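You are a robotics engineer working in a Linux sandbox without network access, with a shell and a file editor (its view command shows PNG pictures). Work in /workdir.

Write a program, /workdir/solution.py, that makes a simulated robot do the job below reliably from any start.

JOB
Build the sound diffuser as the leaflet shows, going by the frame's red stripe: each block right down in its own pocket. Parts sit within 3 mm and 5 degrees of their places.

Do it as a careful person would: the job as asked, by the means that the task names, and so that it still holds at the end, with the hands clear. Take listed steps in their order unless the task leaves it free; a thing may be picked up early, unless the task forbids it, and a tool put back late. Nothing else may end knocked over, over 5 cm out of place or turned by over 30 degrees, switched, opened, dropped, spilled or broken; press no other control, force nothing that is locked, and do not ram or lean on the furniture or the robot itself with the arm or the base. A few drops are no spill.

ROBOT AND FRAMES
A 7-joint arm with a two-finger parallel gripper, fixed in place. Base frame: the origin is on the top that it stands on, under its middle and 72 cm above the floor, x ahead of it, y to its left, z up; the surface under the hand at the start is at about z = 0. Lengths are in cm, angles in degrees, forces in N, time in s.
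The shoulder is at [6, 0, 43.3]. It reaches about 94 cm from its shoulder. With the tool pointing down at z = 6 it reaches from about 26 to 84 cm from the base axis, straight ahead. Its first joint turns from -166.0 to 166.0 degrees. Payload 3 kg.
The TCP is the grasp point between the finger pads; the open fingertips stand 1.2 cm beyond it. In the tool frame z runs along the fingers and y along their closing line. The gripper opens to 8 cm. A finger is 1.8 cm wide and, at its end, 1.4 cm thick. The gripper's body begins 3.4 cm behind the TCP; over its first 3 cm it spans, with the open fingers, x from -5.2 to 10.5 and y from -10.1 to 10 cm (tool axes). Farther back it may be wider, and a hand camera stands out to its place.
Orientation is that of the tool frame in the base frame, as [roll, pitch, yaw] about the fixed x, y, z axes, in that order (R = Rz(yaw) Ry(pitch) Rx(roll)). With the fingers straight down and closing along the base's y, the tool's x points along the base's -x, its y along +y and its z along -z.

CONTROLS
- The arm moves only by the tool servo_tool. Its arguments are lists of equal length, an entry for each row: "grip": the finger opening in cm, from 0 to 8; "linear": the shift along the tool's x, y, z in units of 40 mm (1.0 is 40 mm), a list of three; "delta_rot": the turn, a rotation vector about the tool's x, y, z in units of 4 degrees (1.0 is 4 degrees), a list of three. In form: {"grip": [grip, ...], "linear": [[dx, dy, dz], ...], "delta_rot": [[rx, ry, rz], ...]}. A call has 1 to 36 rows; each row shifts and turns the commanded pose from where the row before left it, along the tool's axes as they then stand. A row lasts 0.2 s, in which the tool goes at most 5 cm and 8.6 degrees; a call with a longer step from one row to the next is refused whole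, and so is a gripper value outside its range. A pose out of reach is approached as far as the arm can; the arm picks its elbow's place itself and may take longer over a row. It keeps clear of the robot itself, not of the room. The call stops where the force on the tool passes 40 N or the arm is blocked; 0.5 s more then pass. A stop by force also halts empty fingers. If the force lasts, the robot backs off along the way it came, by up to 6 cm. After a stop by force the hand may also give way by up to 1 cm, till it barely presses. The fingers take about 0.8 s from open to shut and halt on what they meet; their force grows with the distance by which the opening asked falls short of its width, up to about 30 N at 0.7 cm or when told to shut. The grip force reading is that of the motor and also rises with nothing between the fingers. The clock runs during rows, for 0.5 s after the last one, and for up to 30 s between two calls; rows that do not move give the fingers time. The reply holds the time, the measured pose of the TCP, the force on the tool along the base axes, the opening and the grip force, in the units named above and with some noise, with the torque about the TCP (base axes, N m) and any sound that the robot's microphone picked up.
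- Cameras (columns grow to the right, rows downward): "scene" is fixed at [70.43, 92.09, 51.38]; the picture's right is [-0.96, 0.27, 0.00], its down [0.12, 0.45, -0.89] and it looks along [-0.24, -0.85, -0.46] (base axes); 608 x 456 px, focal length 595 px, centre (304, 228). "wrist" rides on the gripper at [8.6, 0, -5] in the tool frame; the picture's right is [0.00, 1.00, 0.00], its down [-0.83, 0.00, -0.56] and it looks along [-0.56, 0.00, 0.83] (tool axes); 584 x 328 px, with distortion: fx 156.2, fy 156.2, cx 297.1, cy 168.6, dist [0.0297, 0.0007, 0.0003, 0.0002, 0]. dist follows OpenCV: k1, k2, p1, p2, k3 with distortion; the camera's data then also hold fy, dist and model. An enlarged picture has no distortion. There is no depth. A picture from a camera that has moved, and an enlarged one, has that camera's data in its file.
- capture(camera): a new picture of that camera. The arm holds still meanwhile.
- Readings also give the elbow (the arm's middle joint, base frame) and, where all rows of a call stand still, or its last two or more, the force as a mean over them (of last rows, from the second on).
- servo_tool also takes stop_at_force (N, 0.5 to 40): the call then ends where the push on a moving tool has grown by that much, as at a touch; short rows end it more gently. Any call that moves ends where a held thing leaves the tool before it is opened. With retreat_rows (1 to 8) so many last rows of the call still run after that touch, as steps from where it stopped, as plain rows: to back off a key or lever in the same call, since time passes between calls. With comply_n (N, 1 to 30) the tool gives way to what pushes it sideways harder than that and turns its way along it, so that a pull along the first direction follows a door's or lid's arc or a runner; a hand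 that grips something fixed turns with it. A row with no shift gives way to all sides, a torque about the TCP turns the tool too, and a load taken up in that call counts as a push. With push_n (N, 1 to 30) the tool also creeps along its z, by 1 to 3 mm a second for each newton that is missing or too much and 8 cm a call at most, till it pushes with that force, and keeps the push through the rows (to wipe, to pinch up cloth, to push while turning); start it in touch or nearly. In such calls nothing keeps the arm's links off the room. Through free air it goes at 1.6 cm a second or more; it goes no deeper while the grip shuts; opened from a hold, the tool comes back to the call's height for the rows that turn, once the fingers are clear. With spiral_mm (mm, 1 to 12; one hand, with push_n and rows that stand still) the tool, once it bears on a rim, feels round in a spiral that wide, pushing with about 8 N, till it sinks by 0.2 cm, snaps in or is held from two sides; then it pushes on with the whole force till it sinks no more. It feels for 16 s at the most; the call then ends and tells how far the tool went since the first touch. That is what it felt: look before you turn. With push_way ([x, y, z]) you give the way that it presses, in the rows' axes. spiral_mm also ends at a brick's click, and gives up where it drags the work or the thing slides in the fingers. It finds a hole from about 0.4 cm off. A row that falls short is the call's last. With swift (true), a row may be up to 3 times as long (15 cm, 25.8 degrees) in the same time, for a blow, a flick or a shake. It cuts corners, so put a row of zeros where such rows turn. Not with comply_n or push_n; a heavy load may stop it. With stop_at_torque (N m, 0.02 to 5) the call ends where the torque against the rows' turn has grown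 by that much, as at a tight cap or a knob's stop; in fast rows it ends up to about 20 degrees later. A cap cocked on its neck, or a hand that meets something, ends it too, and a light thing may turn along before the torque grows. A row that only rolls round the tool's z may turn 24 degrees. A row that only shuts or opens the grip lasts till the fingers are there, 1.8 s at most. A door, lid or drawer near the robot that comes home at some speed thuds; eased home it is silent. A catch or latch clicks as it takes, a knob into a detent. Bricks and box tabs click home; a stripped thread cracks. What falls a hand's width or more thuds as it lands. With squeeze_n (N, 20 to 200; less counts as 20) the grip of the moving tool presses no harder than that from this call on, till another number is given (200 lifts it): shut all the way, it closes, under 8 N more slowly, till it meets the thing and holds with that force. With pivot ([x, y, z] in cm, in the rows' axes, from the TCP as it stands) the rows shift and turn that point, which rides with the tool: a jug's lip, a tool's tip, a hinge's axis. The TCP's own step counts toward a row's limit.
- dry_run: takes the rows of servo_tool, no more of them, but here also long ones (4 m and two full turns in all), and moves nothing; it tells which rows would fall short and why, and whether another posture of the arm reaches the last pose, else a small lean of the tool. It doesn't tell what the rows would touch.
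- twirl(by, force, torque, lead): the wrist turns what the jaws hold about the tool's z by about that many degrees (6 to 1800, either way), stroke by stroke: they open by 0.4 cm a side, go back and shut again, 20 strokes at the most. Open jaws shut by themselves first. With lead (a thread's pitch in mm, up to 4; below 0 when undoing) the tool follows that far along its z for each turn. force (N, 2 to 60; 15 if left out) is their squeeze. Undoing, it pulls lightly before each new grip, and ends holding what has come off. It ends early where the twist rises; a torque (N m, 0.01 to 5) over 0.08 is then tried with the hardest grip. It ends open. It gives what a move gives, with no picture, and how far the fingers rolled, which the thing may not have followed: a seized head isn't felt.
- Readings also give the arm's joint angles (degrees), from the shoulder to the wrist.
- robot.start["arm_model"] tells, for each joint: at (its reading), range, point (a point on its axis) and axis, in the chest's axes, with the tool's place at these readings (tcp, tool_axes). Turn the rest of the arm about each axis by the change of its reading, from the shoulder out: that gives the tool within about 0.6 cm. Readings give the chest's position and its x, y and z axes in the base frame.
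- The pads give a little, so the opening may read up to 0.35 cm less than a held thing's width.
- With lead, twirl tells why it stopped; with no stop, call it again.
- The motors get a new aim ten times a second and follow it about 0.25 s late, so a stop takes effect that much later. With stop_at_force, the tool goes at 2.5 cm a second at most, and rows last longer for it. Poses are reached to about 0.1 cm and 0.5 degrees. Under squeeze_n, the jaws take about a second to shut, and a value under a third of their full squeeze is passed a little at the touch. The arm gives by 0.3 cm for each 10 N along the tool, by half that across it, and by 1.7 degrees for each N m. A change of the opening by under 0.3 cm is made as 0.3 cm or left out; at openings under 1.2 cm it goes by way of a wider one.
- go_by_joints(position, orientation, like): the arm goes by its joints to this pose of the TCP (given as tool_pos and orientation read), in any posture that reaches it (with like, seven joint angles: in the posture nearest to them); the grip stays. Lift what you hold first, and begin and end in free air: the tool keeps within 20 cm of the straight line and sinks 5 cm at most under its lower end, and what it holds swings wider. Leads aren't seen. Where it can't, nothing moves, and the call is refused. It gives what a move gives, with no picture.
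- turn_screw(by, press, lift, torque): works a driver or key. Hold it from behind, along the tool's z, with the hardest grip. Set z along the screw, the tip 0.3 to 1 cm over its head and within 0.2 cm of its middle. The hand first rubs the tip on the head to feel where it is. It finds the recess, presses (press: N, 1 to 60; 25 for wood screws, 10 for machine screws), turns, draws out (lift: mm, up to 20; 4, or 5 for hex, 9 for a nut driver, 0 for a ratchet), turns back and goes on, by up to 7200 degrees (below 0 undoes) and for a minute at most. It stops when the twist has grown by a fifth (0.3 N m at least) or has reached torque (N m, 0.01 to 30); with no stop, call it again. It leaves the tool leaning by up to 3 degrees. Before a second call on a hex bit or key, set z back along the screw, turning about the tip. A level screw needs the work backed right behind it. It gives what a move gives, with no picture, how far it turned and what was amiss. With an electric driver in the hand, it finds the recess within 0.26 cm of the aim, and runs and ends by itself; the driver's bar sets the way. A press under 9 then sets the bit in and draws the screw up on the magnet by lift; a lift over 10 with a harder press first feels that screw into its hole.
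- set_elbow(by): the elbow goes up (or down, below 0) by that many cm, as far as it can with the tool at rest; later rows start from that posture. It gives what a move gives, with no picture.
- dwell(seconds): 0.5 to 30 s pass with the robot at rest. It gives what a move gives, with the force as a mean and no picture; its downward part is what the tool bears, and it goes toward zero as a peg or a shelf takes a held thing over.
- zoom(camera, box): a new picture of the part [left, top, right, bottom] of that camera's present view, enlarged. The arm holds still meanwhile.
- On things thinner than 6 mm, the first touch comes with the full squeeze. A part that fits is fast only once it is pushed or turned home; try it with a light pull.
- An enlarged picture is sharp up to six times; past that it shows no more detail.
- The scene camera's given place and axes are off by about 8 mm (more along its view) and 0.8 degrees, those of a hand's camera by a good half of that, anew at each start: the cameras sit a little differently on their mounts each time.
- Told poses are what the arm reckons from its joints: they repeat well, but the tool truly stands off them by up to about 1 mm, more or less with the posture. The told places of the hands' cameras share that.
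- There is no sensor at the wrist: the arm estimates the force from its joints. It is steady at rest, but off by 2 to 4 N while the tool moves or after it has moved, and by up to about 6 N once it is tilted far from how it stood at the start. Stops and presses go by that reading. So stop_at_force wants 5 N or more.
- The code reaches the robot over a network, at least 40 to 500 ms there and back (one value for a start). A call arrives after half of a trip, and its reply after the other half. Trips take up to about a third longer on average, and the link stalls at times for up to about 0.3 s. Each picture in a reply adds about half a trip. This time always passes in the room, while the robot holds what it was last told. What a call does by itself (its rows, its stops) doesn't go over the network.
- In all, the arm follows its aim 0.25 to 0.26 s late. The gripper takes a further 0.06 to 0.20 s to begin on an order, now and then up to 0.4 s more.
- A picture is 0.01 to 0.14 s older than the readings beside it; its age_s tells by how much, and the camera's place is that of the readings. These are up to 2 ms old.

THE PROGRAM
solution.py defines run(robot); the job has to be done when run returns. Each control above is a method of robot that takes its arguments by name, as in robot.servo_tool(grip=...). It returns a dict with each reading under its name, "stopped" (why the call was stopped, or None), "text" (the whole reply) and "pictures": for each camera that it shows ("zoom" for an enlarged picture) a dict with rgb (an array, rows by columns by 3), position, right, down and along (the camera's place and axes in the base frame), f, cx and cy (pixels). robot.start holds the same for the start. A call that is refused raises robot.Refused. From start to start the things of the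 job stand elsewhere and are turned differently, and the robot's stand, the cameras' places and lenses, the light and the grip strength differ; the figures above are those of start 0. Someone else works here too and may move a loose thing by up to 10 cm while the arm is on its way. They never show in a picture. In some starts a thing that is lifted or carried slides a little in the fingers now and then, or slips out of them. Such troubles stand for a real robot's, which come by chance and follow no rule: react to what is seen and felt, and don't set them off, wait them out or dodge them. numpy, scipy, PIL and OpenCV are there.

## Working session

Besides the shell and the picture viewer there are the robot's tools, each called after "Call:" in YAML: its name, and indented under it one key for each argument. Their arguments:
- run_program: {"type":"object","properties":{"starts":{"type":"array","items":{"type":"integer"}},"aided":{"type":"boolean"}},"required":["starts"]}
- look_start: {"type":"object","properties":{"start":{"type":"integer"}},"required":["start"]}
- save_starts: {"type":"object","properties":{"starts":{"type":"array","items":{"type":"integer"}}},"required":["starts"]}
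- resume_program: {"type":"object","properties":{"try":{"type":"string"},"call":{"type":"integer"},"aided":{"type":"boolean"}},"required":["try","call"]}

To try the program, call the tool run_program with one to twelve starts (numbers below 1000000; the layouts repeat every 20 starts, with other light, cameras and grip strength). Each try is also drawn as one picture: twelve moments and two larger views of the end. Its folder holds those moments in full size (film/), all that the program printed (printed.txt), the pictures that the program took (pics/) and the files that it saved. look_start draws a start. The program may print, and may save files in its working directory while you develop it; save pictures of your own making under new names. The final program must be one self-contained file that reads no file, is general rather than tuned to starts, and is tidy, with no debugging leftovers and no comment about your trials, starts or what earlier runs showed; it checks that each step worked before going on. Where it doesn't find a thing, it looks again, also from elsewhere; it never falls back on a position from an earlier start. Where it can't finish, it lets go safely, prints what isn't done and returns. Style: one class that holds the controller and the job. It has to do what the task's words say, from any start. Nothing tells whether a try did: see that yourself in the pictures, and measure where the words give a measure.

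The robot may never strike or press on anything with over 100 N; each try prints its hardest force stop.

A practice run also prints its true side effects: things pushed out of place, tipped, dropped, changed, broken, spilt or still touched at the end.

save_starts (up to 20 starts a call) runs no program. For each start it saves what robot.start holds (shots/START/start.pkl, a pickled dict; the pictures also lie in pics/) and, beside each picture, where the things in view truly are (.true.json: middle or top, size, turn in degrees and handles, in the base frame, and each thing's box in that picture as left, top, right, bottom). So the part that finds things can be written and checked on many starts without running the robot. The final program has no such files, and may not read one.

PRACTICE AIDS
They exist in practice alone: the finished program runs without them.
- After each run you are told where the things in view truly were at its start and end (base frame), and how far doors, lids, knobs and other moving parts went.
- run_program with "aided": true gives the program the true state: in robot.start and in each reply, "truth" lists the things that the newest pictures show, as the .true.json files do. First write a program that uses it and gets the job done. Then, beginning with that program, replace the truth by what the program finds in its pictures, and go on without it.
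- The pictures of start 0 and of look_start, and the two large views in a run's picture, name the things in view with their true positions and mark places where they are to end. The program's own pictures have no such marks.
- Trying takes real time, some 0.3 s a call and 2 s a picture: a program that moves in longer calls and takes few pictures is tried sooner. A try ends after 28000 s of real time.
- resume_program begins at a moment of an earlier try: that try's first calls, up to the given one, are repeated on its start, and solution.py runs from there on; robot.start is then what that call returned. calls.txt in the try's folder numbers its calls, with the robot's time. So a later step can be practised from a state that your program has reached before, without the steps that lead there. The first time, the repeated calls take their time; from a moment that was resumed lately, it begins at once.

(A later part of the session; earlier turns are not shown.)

View /workdir/dev/tiles_a.png

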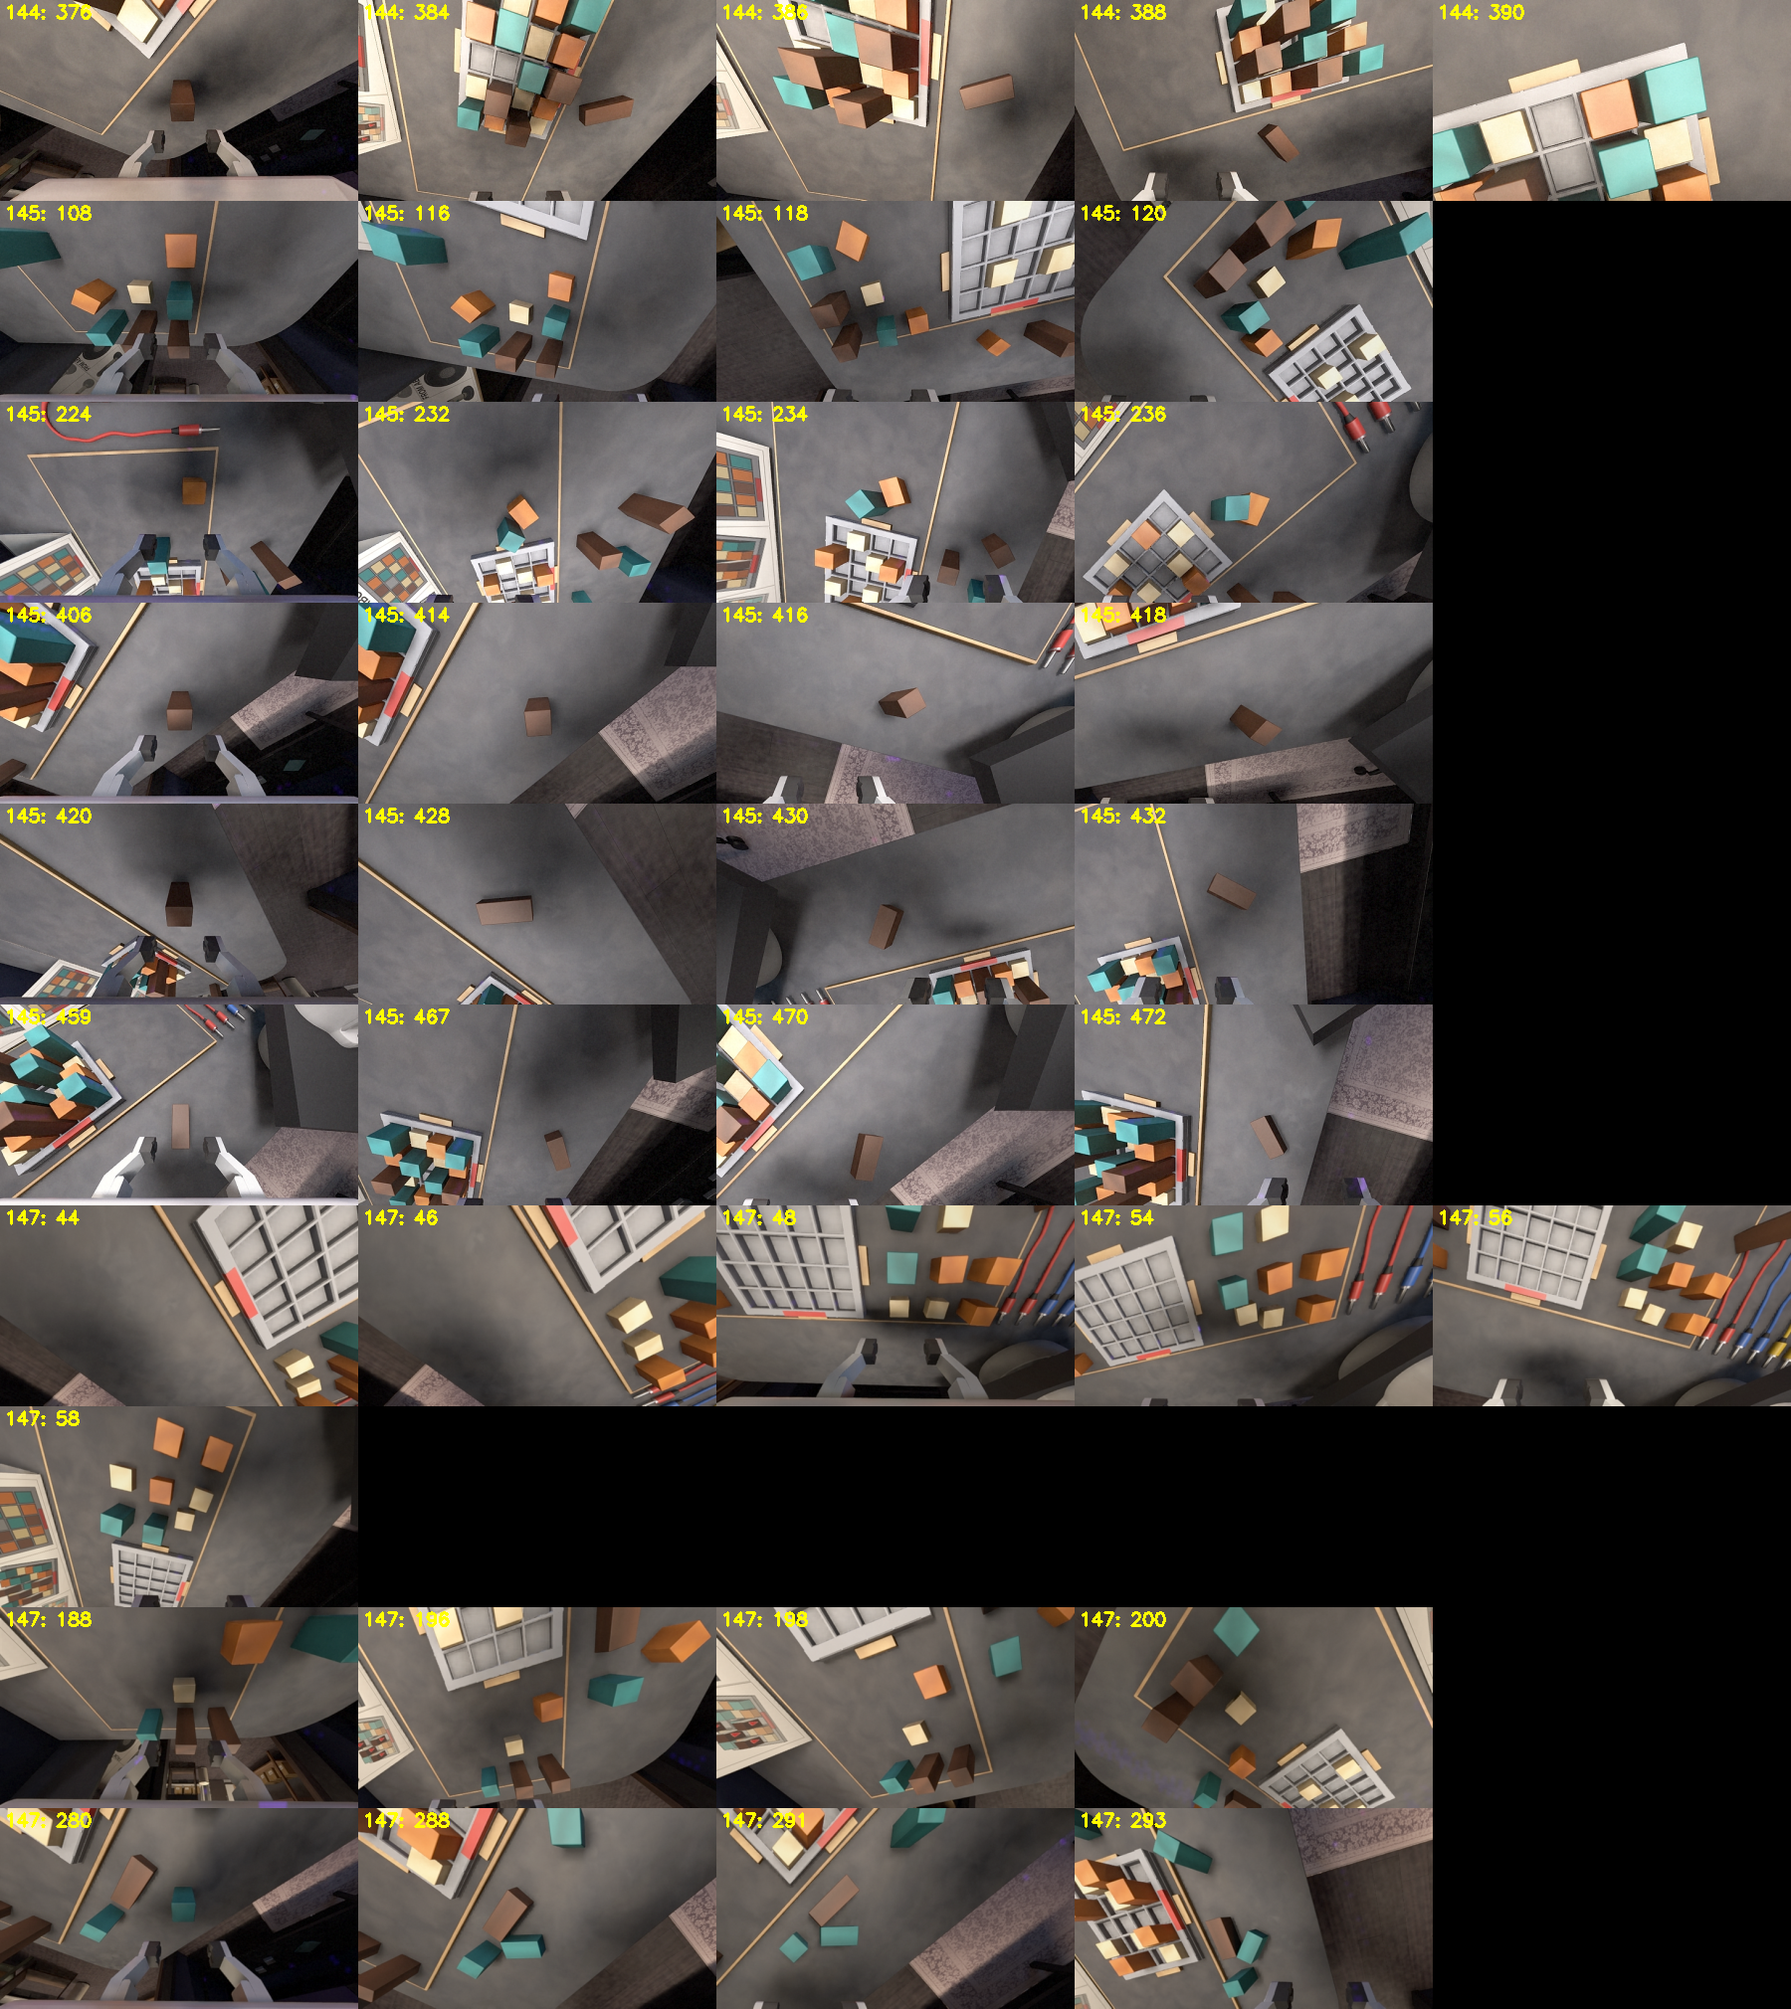

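View /workdir/dev/tiles_b.png

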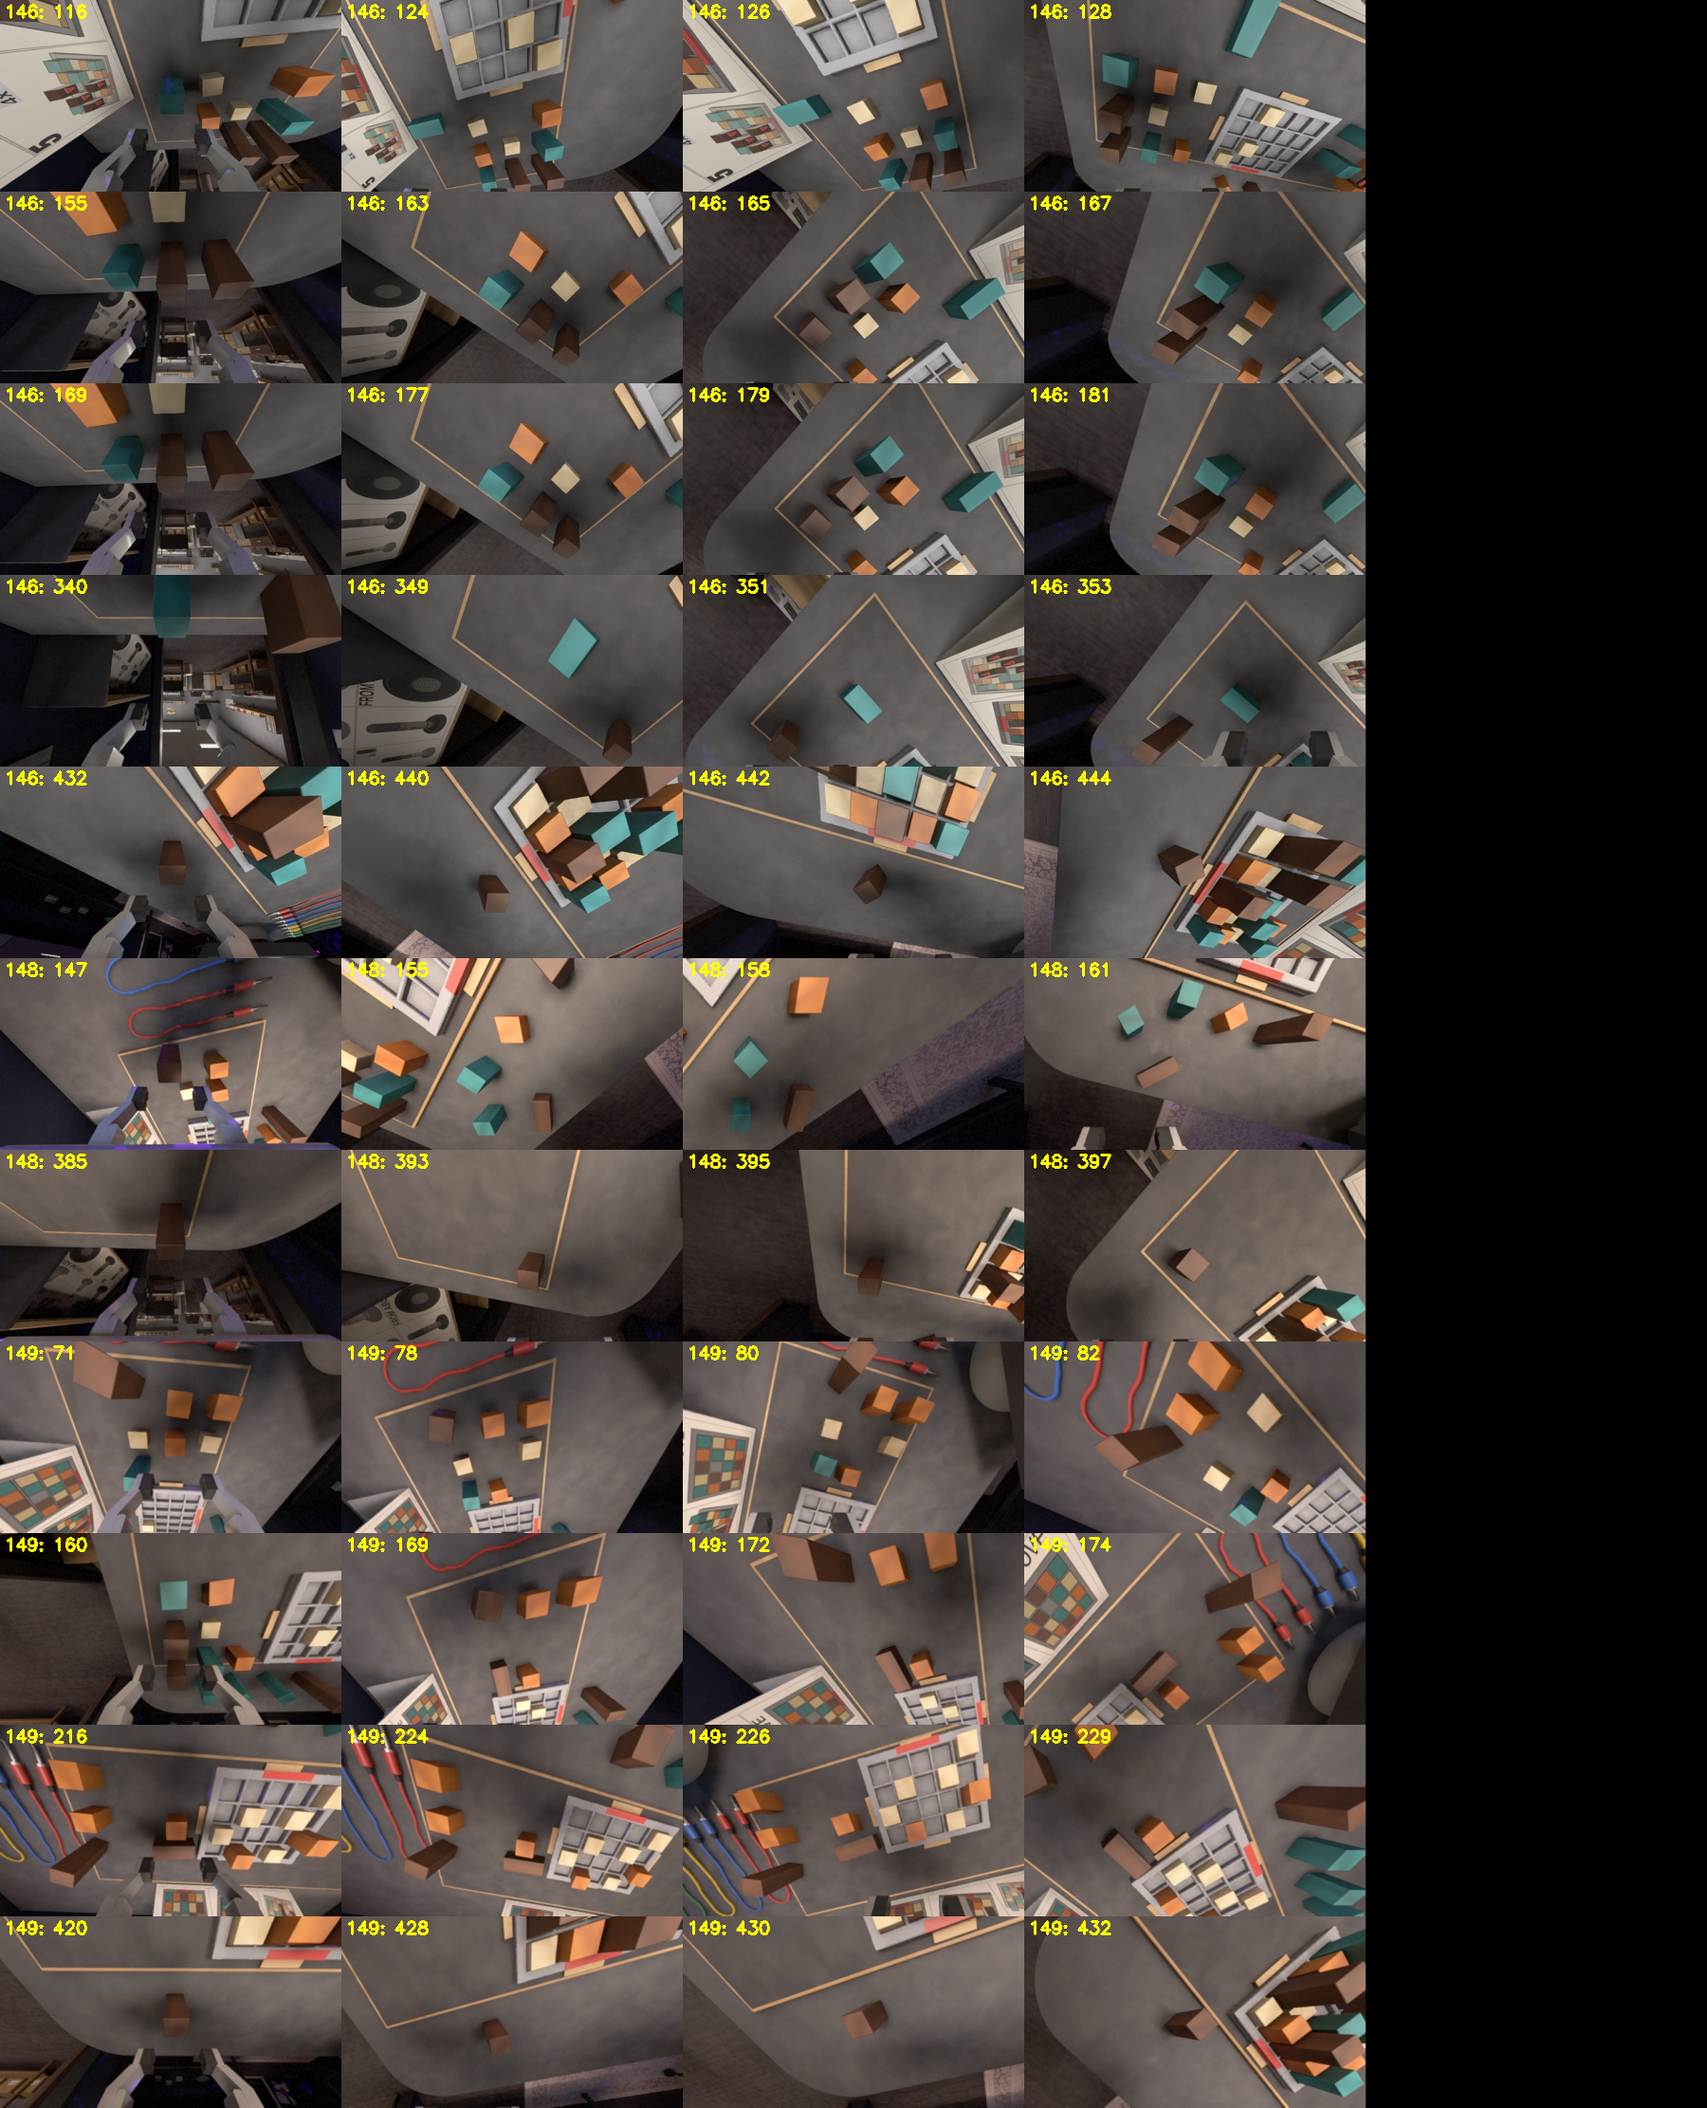

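Call:
run_program:
  starts: [150,151,152,153,154,155,156,157,158,159]

```text
start 150: the program ran to its end; ended at 1418 s after 553 calls; force stops 0; side effects: none; picture: runs/034_start150/film.png
truly, at the start (base frame, cm): teal diffuser block middle [79.3, 22.5, 4.5], turned -140.0 degrees; cream diffuser block middle [44.3, -3.0, 2.5], turned -133.0 degrees; brown diffuser block middle [69.7, 32.1, 5.5], turned -137.0 degrees; orange diffuser block middle [79.3, 32.1, 3.5], turned -130.0 degrees; teal diffuser block middle [69.7, 41.7, 4.5], turned -134.0 degrees; orange diffuser block middle [34.6, -3.0, 3.5], turned -138.0 degrees; brown diffuser block middle [39.5, -7.8, 5.5], turned -131.0 degrees; teal diffuser block middle [44.3, 6.6, 4.5], turned -135.0 degrees; cream diffuser block middle [34.6, 6.6, 2.5], turned -139.0 degrees; brown diffuser block middle [74.5, 46.5, 5.5], turned -132.0 degrees; cream diffuser block middle [74.5, 36.9, 2.5], turned -136.0 degrees; teal diffuser block middle [49.1, 1.8, 4.5], turned -140.0 degrees; cream diffuser block middle [39.5, 11.5, 2.5], turned -133.0 degrees; orange diffuser block middle [28.2, 3.6, 3.5], turned -66.0 degrees; cream diffuser block middle [74.5, 27.3, 2.5], turned -130.0 degrees; orange diffuser block middle [64.9, 36.9, 3.5], turned -134.0 degrees
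truly, at the end (base frame, cm): teal diffuser block middle [55.4, 20.8, 5.4], turned -134.0 degrees; cream diffuser block middle [58.2, 29.3, 3.4], turned 46.0 degrees; brown diffuser block middle [52.6, 23.6, 6.4], turned -134.0 degrees; orange diffuser block middle [58.4, 12.3, 4.4], turned -134.0 degrees; teal diffuser block middle [55.5, 15.2, 5.4], turned 136.0 degrees; orange diffuser block middle [49.9, 15.1, 4.4], turned -134.0 degrees; brown diffuser block middle [61.1, 15.2, 6.4], turned -134.0 degrees; teal diffuser block middle [66.8, 20.9, 5.4], turned -134.0 degrees; cream diffuser block middle [63.9, 18.1, 3.4], turned -134.0 degrees; brown diffuser block middle [61.1, 20.8, 6.4], turned 136.0 degrees; cream diffuser block middle [52.8, 12.3, 3.4], turned -134.0 degrees; teal diffuser block middle [55.6, 9.5, 5.4], turned -134.0 degrees; cream diffuser block middle [58.3, 23.6, 3.4], turned -134.0 degrees; orange diffuser block middle [55.4, 26.4, 4.4], turned -134.0 degrees; cream diffuser block middle [52.7, 17.9, 3.4], turned -134.0 degrees; orange diffuser block middle [63.9, 23.7, 4.4], turned -134.0 degrees
The diffuser is built.

start 151: the program ran to its end; ended at 961 s after 400 calls; force stops 0; side effects: none; picture: runs/034_start151/film.png
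truly, at the start (base frame, cm): teal diffuser block middle [79.3, 22.5, 4.5], turned -140.0 degrees; cream diffuser block middle [44.3, -3.0, 2.5], turned -133.0 degrees; brown diffuser block middle [69.7, 32.1, 5.5], turned -137.0 degrees; orange diffuser block middle [79.3, 32.1, 3.5], turned -130.0 degrees; teal diffuser block middle [69.7, 41.7, 4.5], turned -134.0 degrees; orange diffuser block middle [34.6, -3.0, 3.5], turned -138.0 degrees; brown diffuser block middle [41.1, -9.0, 5.5], turned 98.0 degrees; teal diffuser block middle [44.3, 6.6, 4.5], turned -135.0 degrees; cream diffuser block middle [34.6, 6.6, 2.5], turned -139.0 degrees; brown diffuser block middle [74.5, 46.5, 5.5], turned -132.0 degrees; cream diffuser block middle [74.5, 36.9, 2.5], turned -136.0 degrees; teal diffuser block middle [49.1, 1.8, 4.5], turned -140.0 degrees; cream diffuser block middle [39.5, 11.5, 2.5], turned -133.0 degrees; orange diffuser block middle [29.8, 1.8, 3.5], turned -137.0 degrees; cream diffuser block middle [74.5, 27.3, 2.5], turned -130.0 degrees; orange diffuser block middle [64.9, 36.9, 3.5], turned -134.0 degrees
truly, at the end (base frame, cm): teal diffuser block middle [66.8, 20.8, 5.4], turned -135.0 degrees; cream diffuser block middle [63.9, 17.9, 3.4], turned -135.0 degrees; brown diffuser block middle [52.6, 23.7, 6.4], turned -135.0 degrees; orange diffuser block middle [55.4, 26.5, 4.4], turned -135.0 degrees; teal diffuser block middle [55.5, 20.8, 5.4], turned -135.0 degrees; orange diffuser block middle [63.9, 23.7, 4.4], turned -135.0 degrees; brown diffuser block middle [61.0, 26.5, 6.4], turned 135.0 degrees; teal diffuser block middle [55.4, 9.5, 5.4], turned -135.0 degrees; cream diffuser block middle [52.6, 18.0, 3.4], turned -135.0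 degrees; brown diffuser block middle [61.1, 15.1, 6.4], turned -135.0 degrees; cream diffuser block middle [52.6, 12.3, 3.4], turned 136.0 degrees; teal diffuser block middle [55.5, 15.1, 5.4], turned -135.0 degrees; cream diffuser block middle [58.3, 23.6, 3.4], turned -135.0 degrees; orange diffuser block middle [49.8, 15.1, 4.4], turned -135.0 degrees; cream diffuser block middle [58.3, 29.3, 3.4], turned -44.0 degrees; orange diffuser block middle [49.8, 20.8, 4.4], turned -135.0 degrees
The diffuser is built.

start 152: the program ran to its end; ended at 931 s after 399 calls; force stops 0; side effects: none; picture: runs/034_start152/film.png
truly, at the start (base frame, cm): teal diffuser block middle [79.3, 22.5, 4.5], turned -140.0 degrees; cream diffuser block middle [44.3, -3.0, 2.5], turned -133.0 degrees; brown diffuser block middle [69.7, 32.1, 5.5], turned -137.0 degrees; orange diffuser block middle [79.3, 32.1, 3.5], turned -130.0 degrees; teal diffuser block middle [69.7, 41.7, 4.5], turned -134.0 degrees; orange diffuser block middle [34.6, -3.0, 3.5], turned -138.0 degrees; brown diffuser block middle [37.1, -12.8, 5.5], turned -100.0 degrees; teal diffuser block middle [44.3, 6.6, 4.5], turned -135.0 degrees; cream diffuser block middle [34.6, 6.6, 2.5], turned -139.0 degrees; brown diffuser block middle [74.5, 46.5, 5.5], turned -132.0 degrees; cream diffuser block middle [74.5, 36.9, 2.5], turned -136.0 degrees; teal diffuser block middle [49.1, 1.8, 4.5], turned -140.0 degrees; cream diffuser block middle [39.5, 11.5, 2.5], turned -133.0 degrees; orange diffuser block middle [29.8, 1.8, 3.5], turned -137.0 degrees; cream diffuser block middle [74.5, 27.3, 2.5], turned -130.0 degrees; orange diffuser block middle [64.9, 36.9, 3.5], turned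 -134.0 degrees
truly, at the end (base frame, cm): teal diffuser block middle [55.5, 20.8, 5.4], turned -135.0 degrees; cream diffuser block middle [63.9, 18.0, 3.4], turned -135.0 degrees; brown diffuser block middle [52.6, 23.6, 6.4], turned -135.0 degrees; orange diffuser block middle [55.5, 26.4, 4.4], turned -135.0 degrees; teal diffuser block middle [66.8, 20.9, 5.4], turned 135.0 degrees; orange diffuser block middle [63.9, 23.6, 4.4], turned -135.0 degrees; brown diffuser block middle [61.1, 26.5, 6.4], turned -45.0 degrees; teal diffuser block middle [55.5, 9.5, 5.4], turned -135.0 degrees; cream diffuser block middle [52.6, 18.0, 3.4], turned -135.0 degrees; brown diffuser block middle [61.1, 20.8, 6.4], turned -135.0 degrees; cream diffuser block middle [52.7, 12.3, 3.4], turned 135.0 degrees; teal diffuser block middle [55.5, 15.1, 5.4], turned -135.0 degrees; cream diffuser block middle [58.3, 23.6, 3.4], turned -135.0 degrees; orange diffuser block middle [49.8, 15.1, 4.4], turned -135.0 degrees; cream diffuser block middle [58.3, 29.3, 3.4], turned -45.0 degrees; orange diffuser block middle [49.9, 20.8, 4.4], turned -135.0 degrees
The diffuser is built.

start 153: the program ran to its end; ended at 874 s after 409 calls; force stops 0; side effects: none; picture: runs/034_start153/film.png
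truly, at the start (base frame, cm): teal diffuser block middle [79.3, 22.5, 4.5], turned -140.0 degrees; cream diffuser block middle [44.3, -3.0, 2.5], turned -133.0 degrees; brown diffuser block middle [69.7, 32.1, 5.5], turned -137.0 degrees; orange diffuser block middle [79.3, 32.1, 3.5], turned -130.0 degrees; teal diffuser block middle [69.7, 41.7, 4.5], turned -134.0 degrees; orange diffuser block middle [34.6, -3.0, 3.5], turned -138.0 degrees; brown diffuser block middle [38.3, -12.4, 5.5], turned -143.0 degrees; teal diffuser block middle [44.3, 6.6, 4.5], turned -135.0 degrees; cream diffuser block middle [34.6, 6.6, 2.5], turned -139.0 degrees; brown diffuser block middle [74.5, 46.5, 5.5], turned -132.0 degrees; cream diffuser block middle [74.5, 36.9, 2.5], turned -136.0 degrees; teal diffuser block middle [49.1, 1.8, 4.5], turned -140.0 degrees; cream diffuser block middle [39.5, 11.5, 2.5], turned -133.0 degrees; orange diffuser block middle [29.8, 1.8, 3.5], turned -137.0 degrees; cream diffuser block middle [74.5, 27.3, 2.5], turned -130.0 degrees; orange diffuser block middle [64.9, 36.9, 3.5], turned -134.0 degrees
truly, at the end (base frame, cm): teal diffuser block middle [66.8, 20.9, 5.4], turned 135.0 degrees; cream diffuser block middle [63.9, 18.1, 3.4], turned -135.0 degrees; brown diffuser block middle [52.7, 23.6, 6.4], turned -134.0 degrees; orange diffuser block middle [55.5, 26.4, 4.4], turned -135.0 degrees; teal diffuser block middle [55.6, 20.8, 5.4], turned -135.0 degrees; orange diffuser block middle [63.9, 23.7, 4.4], turned -135.0 degrees; brown diffuser block middle [61.1, 15.2, 6.4], turned -135.0 degrees; teal diffuser block middle [55.5, 9.5, 5.4], turned -135.0 degrees; cream diffuser block middle [52.7, 18.0, 3.4], turned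 -135.0 degrees; brown diffuser block middle [61.1, 20.8, 6.4], turned -135.0 degrees; cream diffuser block middle [52.8, 12.3, 3.4], turned 135.0 degrees; teal diffuser block middle [55.5, 15.2, 5.4], turned -135.0 degrees; cream diffuser block middle [58.3, 23.7, 3.4], turned -135.0 degrees; orange diffuser block middle [49.8, 15.1, 4.4], turned -135.0 degrees; cream diffuser block middle [58.3, 29.3, 3.4], turned -45.0 degrees; orange diffuser block middle [49.9, 20.8, 4.4], turned -135.0 degrees
The diffuser is built.

start 154: the program ran to its end; ended at 991 s after 453 calls; force stops 0; side effects: none; picture: runs/034_start154/film.png
truly, at the start (base frame, cm): teal diffuser block middle [79.3, 22.5, 4.5], turned -140.0 degrees; cream diffuser block middle [44.3, -3.0, 2.5], turned -133.0 degrees; brown diffuser block middle [69.7, 32.1, 5.5], turned -137.0 degrees; orange diffuser block middle [79.3, 32.1, 3.5], turned -130.0 degrees; teal diffuser block middle [69.7, 41.7, 4.5], turned -134.0 degrees; orange diffuser block middle [34.6, -3.0, 3.5], turned -138.0 degrees; brown diffuser block middle [38.6, -9.3, 5.5], turned 126.0 degrees; teal diffuser block middle [44.3, 6.6, 4.5], turned -135.0 degrees; cream diffuser block middle [34.6, 6.6, 2.5], turned -139.0 degrees; brown diffuser block middle [74.5, 46.5, 5.5], turned -132.0 degrees; cream diffuser block middle [74.5, 36.9, 2.5], turned -136.0 degrees; teal diffuser block middle [49.1, 1.8, 4.5], turned -140.0 degrees; cream diffuser block middle [39.5, 11.5, 2.5], turned -133.0 degrees; orange diffuser block middle [29.8, 1.8, 3.5], turned -137.0 degrees; cream diffuser block middle [74.5, 27.3, 2.5], turned -130.0 degrees; orange diffuser block middle [64.9, 36.9, 3.5],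 turned -134.0 degrees
truly, at the end (base frame, cm): teal diffuser block middle [55.5, 20.9, 5.4], turned -135.0 degrees; cream diffuser block middle [64.0, 18.1, 3.4], turned -135.0 degrees; brown diffuser block middle [61.1, 20.8, 6.4], turned 45.0 degrees; orange diffuser block middle [55.5, 26.5, 4.4], turned -135.0 degrees; teal diffuser block middle [66.7, 20.9, 5.4], turned 135.0 degrees; orange diffuser block middle [63.9, 23.7, 4.4], turned -135.0 degrees; brown diffuser block middle [61.1, 15.3, 6.4], turned 135.0 degrees; teal diffuser block middle [55.5, 9.5, 5.4], turned -135.0 degrees; cream diffuser block middle [52.7, 18.0, 3.4], turned -135.0 degrees; brown diffuser block middle [52.7, 23.7, 6.4], turned 45.0 degrees; cream diffuser block middle [52.7, 12.4, 3.4], turned 135.0 degrees; teal diffuser block middle [55.5, 15.3, 5.4], turned -135.0 degrees; cream diffuser block middle [58.3, 23.6, 3.4], turned -135.0 degrees; orange diffuser block middle [49.9, 15.2, 4.4], turned -135.0 degrees; cream diffuser block middle [58.3, 29.3, 3.4], turned -135.0 degrees; orange diffuser block middle [49.8, 20.8, 4.4], turned -135.0 degrees
The diffuser is built.

start 155: the program ran to its end; ended at 819 s after 372 calls; force stops 0; side effects: none; picture: runs/034_start155/film.png
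truly, at the start (base frame, cm): teal diffuser block middle [75.8, 19.0, 4.5], turned -140.0 degrees; cream diffuser block middle [40.7, -6.5, 2.5], turned -133.0 degrees; brown diffuser block middle [66.2, 27.4, 5.5], turned 81.0 degrees; orange diffuser block middle [75.8, 28.6, 3.5], turned -130.0 degrees; teal diffuser block middle [66.2, 38.2, 4.5], turned -134.0 degrees; orange diffuser block middle [31.1, -6.5, 3.5], turned -138.0 degrees; brown diffuser block middle [36.1, -16.3, 5.5], turned -135.0 degrees; teal diffuser block middle [40.7, 3.1, 4.5], turned -135.0 degrees; cream diffuser block middle [31.1, 3.1, 2.5], turned -139.0 degrees; brown diffuser block middle [71.0, 43.0, 5.5], turned -132.0 degrees; cream diffuser block middle [71.0, 33.4, 2.5], turned -136.0 degrees; teal diffuser block middle [45.5, -1.7, 4.5], turned -140.0 degrees; cream diffuser block middle [35.9, 7.9, 2.5], turned -133.0 degrees; orange diffuser block middle [26.3, -1.7, 3.5], turned -137.0 degrees; cream diffuser block middle [71.0, 23.8, 2.5], turned -130.0 degrees; orange diffuser block middle [61.4, 33.4, 3.5], turned -134.0 degrees
truly, at the end (base frame, cm): teal diffuser block middle [51.9, 5.9, 5.4], turned -135.0 degrees; cream diffuser block middle [54.8, 25.8, 3.4], turned 45.0 degrees; brown diffuser block middle [57.6, 11.6, 6.4], turned 45.0 degrees; orange diffuser block middle [60.4, 20.0, 4.4], turned -135.0 degrees; teal diffuser block middle [52.0, 17.2, 5.4], turned -135.0 degrees; orange diffuser block middle [46.2, 11.6, 4.4], turned -135.0 degrees; brown diffuser block middle [57.6, 17.2, 6.4], turned -45.0 degrees; teal diffuser block middle [51.9, 11.6, 5.4], turned -135.0 degrees; cream diffuser block middle [49.2, 14.4, 3.4], turned -135.0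 degrees; brown diffuser block middle [57.6, 23.0, 6.4], turned -135.0 degrees; cream diffuser block middle [49.1, 8.7, 3.4], turned -46.0 degrees; teal diffuser block middle [63.3, 17.3, 5.4], turned -135.0 degrees; cream diffuser block middle [60.4, 14.3, 3.4], turned -135.0 degrees; orange diffuser block middle [51.9, 22.9, 4.4], turned -135.0 degrees; cream diffuser block middle [54.8, 20.1, 3.4], turned -135.0 degrees; orange diffuser block middle [54.8, 8.8, 4.4], turned -135.0 degrees
The diffuser is built.

start 156: the program ran to its end; ended at 1096 s after 452 calls; force stops 0; side effects: none; picture: runs/034_start156/film.png
truly, at the start (base frame, cm): teal diffuser block middle [79.3, 22.5, 4.5], turned -140.0 degrees; cream diffuser block middle [44.3, -3.0, 2.5], turned -133.0 degrees; brown diffuser block middle [69.7, 32.1, 5.5], turned -137.0 degrees; orange diffuser block middle [79.3, 32.1, 3.5], turned -130.0 degrees; teal diffuser block middle [69.7, 41.7, 4.5], turned -134.0 degrees; orange diffuser block middle [34.6, -3.0, 3.5], turned -138.0 degrees; brown diffuser block middle [39.7, -14.7, 5.5], turned -126.0 degrees; teal diffuser block middle [44.3, 6.6, 4.5], turned -135.0 degrees; cream diffuser block middle [34.6, 6.6, 2.5], turned -139.0 degrees; brown diffuser block middle [74.5, 46.5, 5.5], turned -132.0 degrees; cream diffuser block middle [74.5, 36.9, 2.5], turned -136.0 degrees; teal diffuser block middle [49.1, 1.8, 4.5], turned -140.0 degrees; cream diffuser block middle [39.5, 11.5, 2.5], turned -133.0 degrees; orange diffuser block middle [29.8, 1.8, 3.5], turned -137.0 degrees; cream diffuser block middle [74.5, 27.3, 2.5], turned -130.0 degrees; orange diffuser block middle [64.9, 36.9, 3.5], turned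 -134.0 degrees
truly, at the end (base frame, cm): teal diffuser block middle [55.6, 20.8, 5.4], turned -135.0 degrees; cream diffuser block middle [64.0, 18.0, 3.4], turned -136.0 degrees; brown diffuser block middle [61.2, 20.7, 6.4], turned -135.0 degrees; orange diffuser block middle [55.5, 26.4, 4.4], turned -135.0 degrees; teal diffuser block middle [66.8, 20.8, 5.4], turned -45.0 degrees; orange diffuser block middle [49.8, 20.8, 4.4], turned -135.0 degrees; brown diffuser block middle [61.2, 26.4, 6.4], turned -45.0 degrees; teal diffuser block middle [55.5, 9.4, 5.4], turned -135.0 degrees; cream diffuser block middle [52.7, 17.9, 3.4], turned -135.0 degrees; brown diffuser block middle [78.4, 50.7, 2.9], turned 53.0 degrees; cream diffuser block middle [52.6, 12.3, 3.4], turned 135.0 degrees; teal diffuser block middle [55.5, 15.1, 5.4], turned -135.0 degrees; cream diffuser block middle [58.3, 23.6, 3.4], turned -135.0 degrees; orange diffuser block middle [49.8, 15.1, 4.4], turned -135.0 degrees; cream diffuser block middle [58.3, 29.2, 3.4], turned -135.0 degrees; orange diffuser block middle [64.0, 23.6, 4.4], turned -135.0 degrees
Not finished: the last blocks cannot be found or reached. Not in place: brown in row 1, column 3.

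start 157: the program ran to its end; ended at 877 s after 406 calls; force stops 0; side effects: none; picture: runs/034_start157/film.png
truly, at the start (base frame, cm): teal diffuser block middle [79.3, 22.5, 4.5], turned -140.0 degrees; cream diffuser block middle [44.3, -3.0, 2.5], turned -133.0 degrees; brown diffuser block middle [69.7, 32.1, 5.5], turned -137.0 degrees; orange diffuser block middle [79.3, 32.1, 3.5], turned -130.0 degrees; teal diffuser block middle [70.5, 42.9, 4.5], turned -169.0 degrees; orange diffuser block middle [34.6, -3.0, 3.5], turned -138.0 degrees; brown diffuser block middle [39.5, -7.8, 5.5], turned -131.0 degrees; teal diffuser block middle [44.3, 6.6, 4.5], turned -135.0 degrees; cream diffuser block middle [34.6, 6.6, 2.5], turned -139.0 degrees; brown diffuser block middle [74.5, 46.5, 5.5], turned -132.0 degrees; cream diffuser block middle [74.5, 36.9, 2.5], turned -136.0 degrees; teal diffuser block middle [49.1, 1.8, 4.5], turned -140.0 degrees; cream diffuser block middle [39.5, 11.5, 2.5], turned -133.0 degrees; orange diffuser block middle [29.8, 1.8, 3.5], turned -137.0 degrees; cream diffuser block middle [76.2, 26.9, 2.5], turned -55.0 degrees; orange diffuser block middle [64.9, 36.9, 3.5], turned -134.0 degrees
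truly, at the end (base frame, cm): teal diffuser block middle [66.8, 21.0, 5.4], turned 135.0 degrees; cream diffuser block middle [63.9, 18.1, 3.4], turned -135.0 degrees; brown diffuser block middle [52.6, 23.8, 6.4], turned -135.0 degrees; orange diffuser block middle [55.4, 26.6, 4.4], turned -135.0 degrees; teal diffuser block middle [55.5, 21.0, 5.4], turned -135.0 degrees; orange diffuser block middle [63.9, 23.8, 4.4], turned -134.0 degrees; brown diffuser block middle [61.1, 15.3, 6.4], turned -135.0 degrees; teal diffuser block middle [55.5, 15.2, 5.4], turned -135.0 degrees; cream diffuser block middle [52.6, 18.1, 3.4], turned -135.0 degrees; brown diffuser block middle [61.1, 26.6, 6.4], turned 135.0 degrees; cream diffuser block middle [52.7, 12.4, 3.4], turned 134.0 degrees; teal diffuser block middle [55.4, 9.6, 5.4], turned -135.0 degrees; cream diffuser block middle [58.3, 23.7, 3.4], turned -134.0 degrees; orange diffuser block middle [49.8, 15.3, 4.4], turned -135.0 degrees; cream diffuser block middle [58.2, 29.4, 3.4], turned -44.0 degrees; orange diffuser block middle [49.8, 20.9, 4.4], turned -135.0 degrees
The diffuser is built.

start 158: the program ran to its end; ended at 1036 s after 430 calls; force stops 0; side effects: none; picture: runs/034_start158/film.png
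truly, at the start (base frame, cm): teal diffuser block middle [79.3, 22.5, 4.5], turned -140.0 degrees; cream diffuser block middle [44.3, -3.0, 2.5], turned -133.0 degrees; brown diffuser block middle [69.7, 32.1, 5.5], turned -137.0 degrees; orange diffuser block middle [79.3, 32.1, 3.5], turned -130.0 degrees; teal diffuser block middle [70.1, 42.9, 4.5], turned 91.0 degrees; orange diffuser block middle [34.6, -3.0, 3.5], turned -138.0 degrees; brown diffuser block middle [33.5, -23.0, 2.2], turned 145.0 degrees; teal diffuser block middle [44.3, 6.6, 4.5], turned -135.0 degrees; cream diffuser block middle [34.6, 6.6, 2.5], turned -139.0 degrees; brown diffuser block middle [74.5, 46.5, 5.5], turned -132.0 degrees; cream diffuser block middle [74.5, 36.9, 2.5], turned -136.0 degrees; teal diffuser block middle [51.6, -0.3, 4.5], turned -61.0 degrees; cream diffuser block middle [39.5, 11.5, 2.5], turned -133.0 degrees; orange diffuser block middle [29.8, 1.8, 3.5], turned -137.0 degrees; cream diffuser block middle [74.5, 27.3, 2.5], turned -130.0 degrees; orange diffuser block middle [64.9, 36.9, 3.5], turned -134.0 degrees
truly, at the end (base frame, cm): teal diffuser block middle [55.5, 20.8, 5.4], turned -135.0 degrees; cream diffuser block middle [63.9, 17.9, 3.4], turned -135.0 degrees; brown diffuser block middle [52.7, 23.6, 6.4], turned -135.0 degrees; orange diffuser block middle [55.5, 26.5, 4.4], turned -135.0 degrees; teal diffuser block middle [66.7, 20.8, 5.4], turned 135.0 degrees; orange diffuser block middle [63.9, 23.7, 4.4], turned -135.0 degrees; brown diffuser block middle [61.1, 20.7, 6.4], turned 135.0 degrees; teal diffuser block middle [55.4, 15.2, 5.4], turned -135.0 degrees; cream diffuser block middle [52.7, 18.0, 3.4], turned -135.0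 degrees; brown diffuser block middle [61.1, 15.1, 6.4], turned -135.0 degrees; cream diffuser block middle [52.6, 12.3, 3.4], turned 135.0 degrees; teal diffuser block middle [55.4, 9.5, 5.4], turned -45.0 degrees; cream diffuser block middle [58.3, 23.6, 3.4], turned -135.0 degrees; orange diffuser block middle [49.8, 15.2, 4.4], turned -135.0 degrees; cream diffuser block middle [58.3, 29.2, 3.4], turned -45.0 degrees; orange diffuser block middle [49.8, 20.8, 4.4], turned -135.0 degrees
The diffuser is built.

start 159: the program ran to its end; ended at 1107 s after 453 calls; force stops 0; side effects: none; picture: runs/034_start159/film.png
truly, at the start (base frame, cm): teal diffuser block middle [79.3, 22.5, 4.5], turned -140.0 degrees; cream diffuser block middle [44.3, -3.0, 2.5], turned -133.0 degrees; brown diffuser block middle [69.7, 32.1, 5.5], turned -137.0 degrees; orange diffuser block middle [79.3, 32.1, 3.5], turned -130.0 degrees; teal diffuser block middle [69.7, 41.7, 4.5], turned -134.0 degrees; orange diffuser block middle [34.6, -3.0, 3.5], turned -138.0 degrees; brown diffuser block middle [37.4, -11.0, 5.5], turned -82.0 degrees; teal diffuser block middle [44.3, 6.6, 4.5], turned -135.0 degrees; cream diffuser block middle [34.6, 6.6, 2.5], turned -139.0 degrees; brown diffuser block middle [74.5, 46.5, 5.5], turned -132.0 degrees; cream diffuser block middle [74.5, 36.9, 2.5], turned -136.0 degrees; teal diffuser block middle [49.1, 1.8, 4.5], turned -140.0 degrees; cream diffuser block middle [39.5, 11.5, 2.5], turned -133.0 degrees; orange diffuser block middle [29.8, 1.8, 3.5], turned -137.0 degrees; cream diffuser block middle [74.5, 27.3, 2.5], turned -130.0 degrees; orange diffuser block middle [64.9, 36.9, 3.5], turned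 -134.0 degrees
truly, at the end (base frame, cm): teal diffuser block middle [55.5, 15.2, 5.4], turned 135.0 degrees; cream diffuser block middle [58.3, 29.3, 3.4], turned -45.0 degrees; brown diffuser block middle [52.7, 23.7, 6.4], turned -135.0 degrees; orange diffuser block middle [55.5, 26.5, 4.4], turned -135.0 degrees; teal diffuser block middle [55.5, 20.9, 5.4], turned -135.0 degrees; orange diffuser block middle [64.0, 23.6, 4.4], turned -135.0 degrees; brown diffuser block middle [61.2, 15.2, 6.4], turned -45.0 degrees; teal diffuser block middle [66.8, 20.8, 5.4], turned -135.0 degrees; cream diffuser block middle [64.0, 18.0, 3.4], turned -135.0 degrees; brown diffuser block middle [61.1, 26.5, 6.4], turned 135.0 degrees; cream diffuser block middle [52.7, 12.3, 3.4], turned 135.0 degrees; teal diffuser block middle [55.5, 9.5, 5.4], turned -135.0 degrees; cream diffuser block middle [58.3, 23.6, 3.4], turned -135.0 degrees; orange diffuser block middle [49.8, 15.2, 4.4], turned -135.0 degrees; cream diffuser block middle [52.6, 18.0, 3.4], turned -135.0 degrees; orange diffuser block middle [49.9, 20.8, 4.4], turned -135.0 degrees
The diffuser is built.
```

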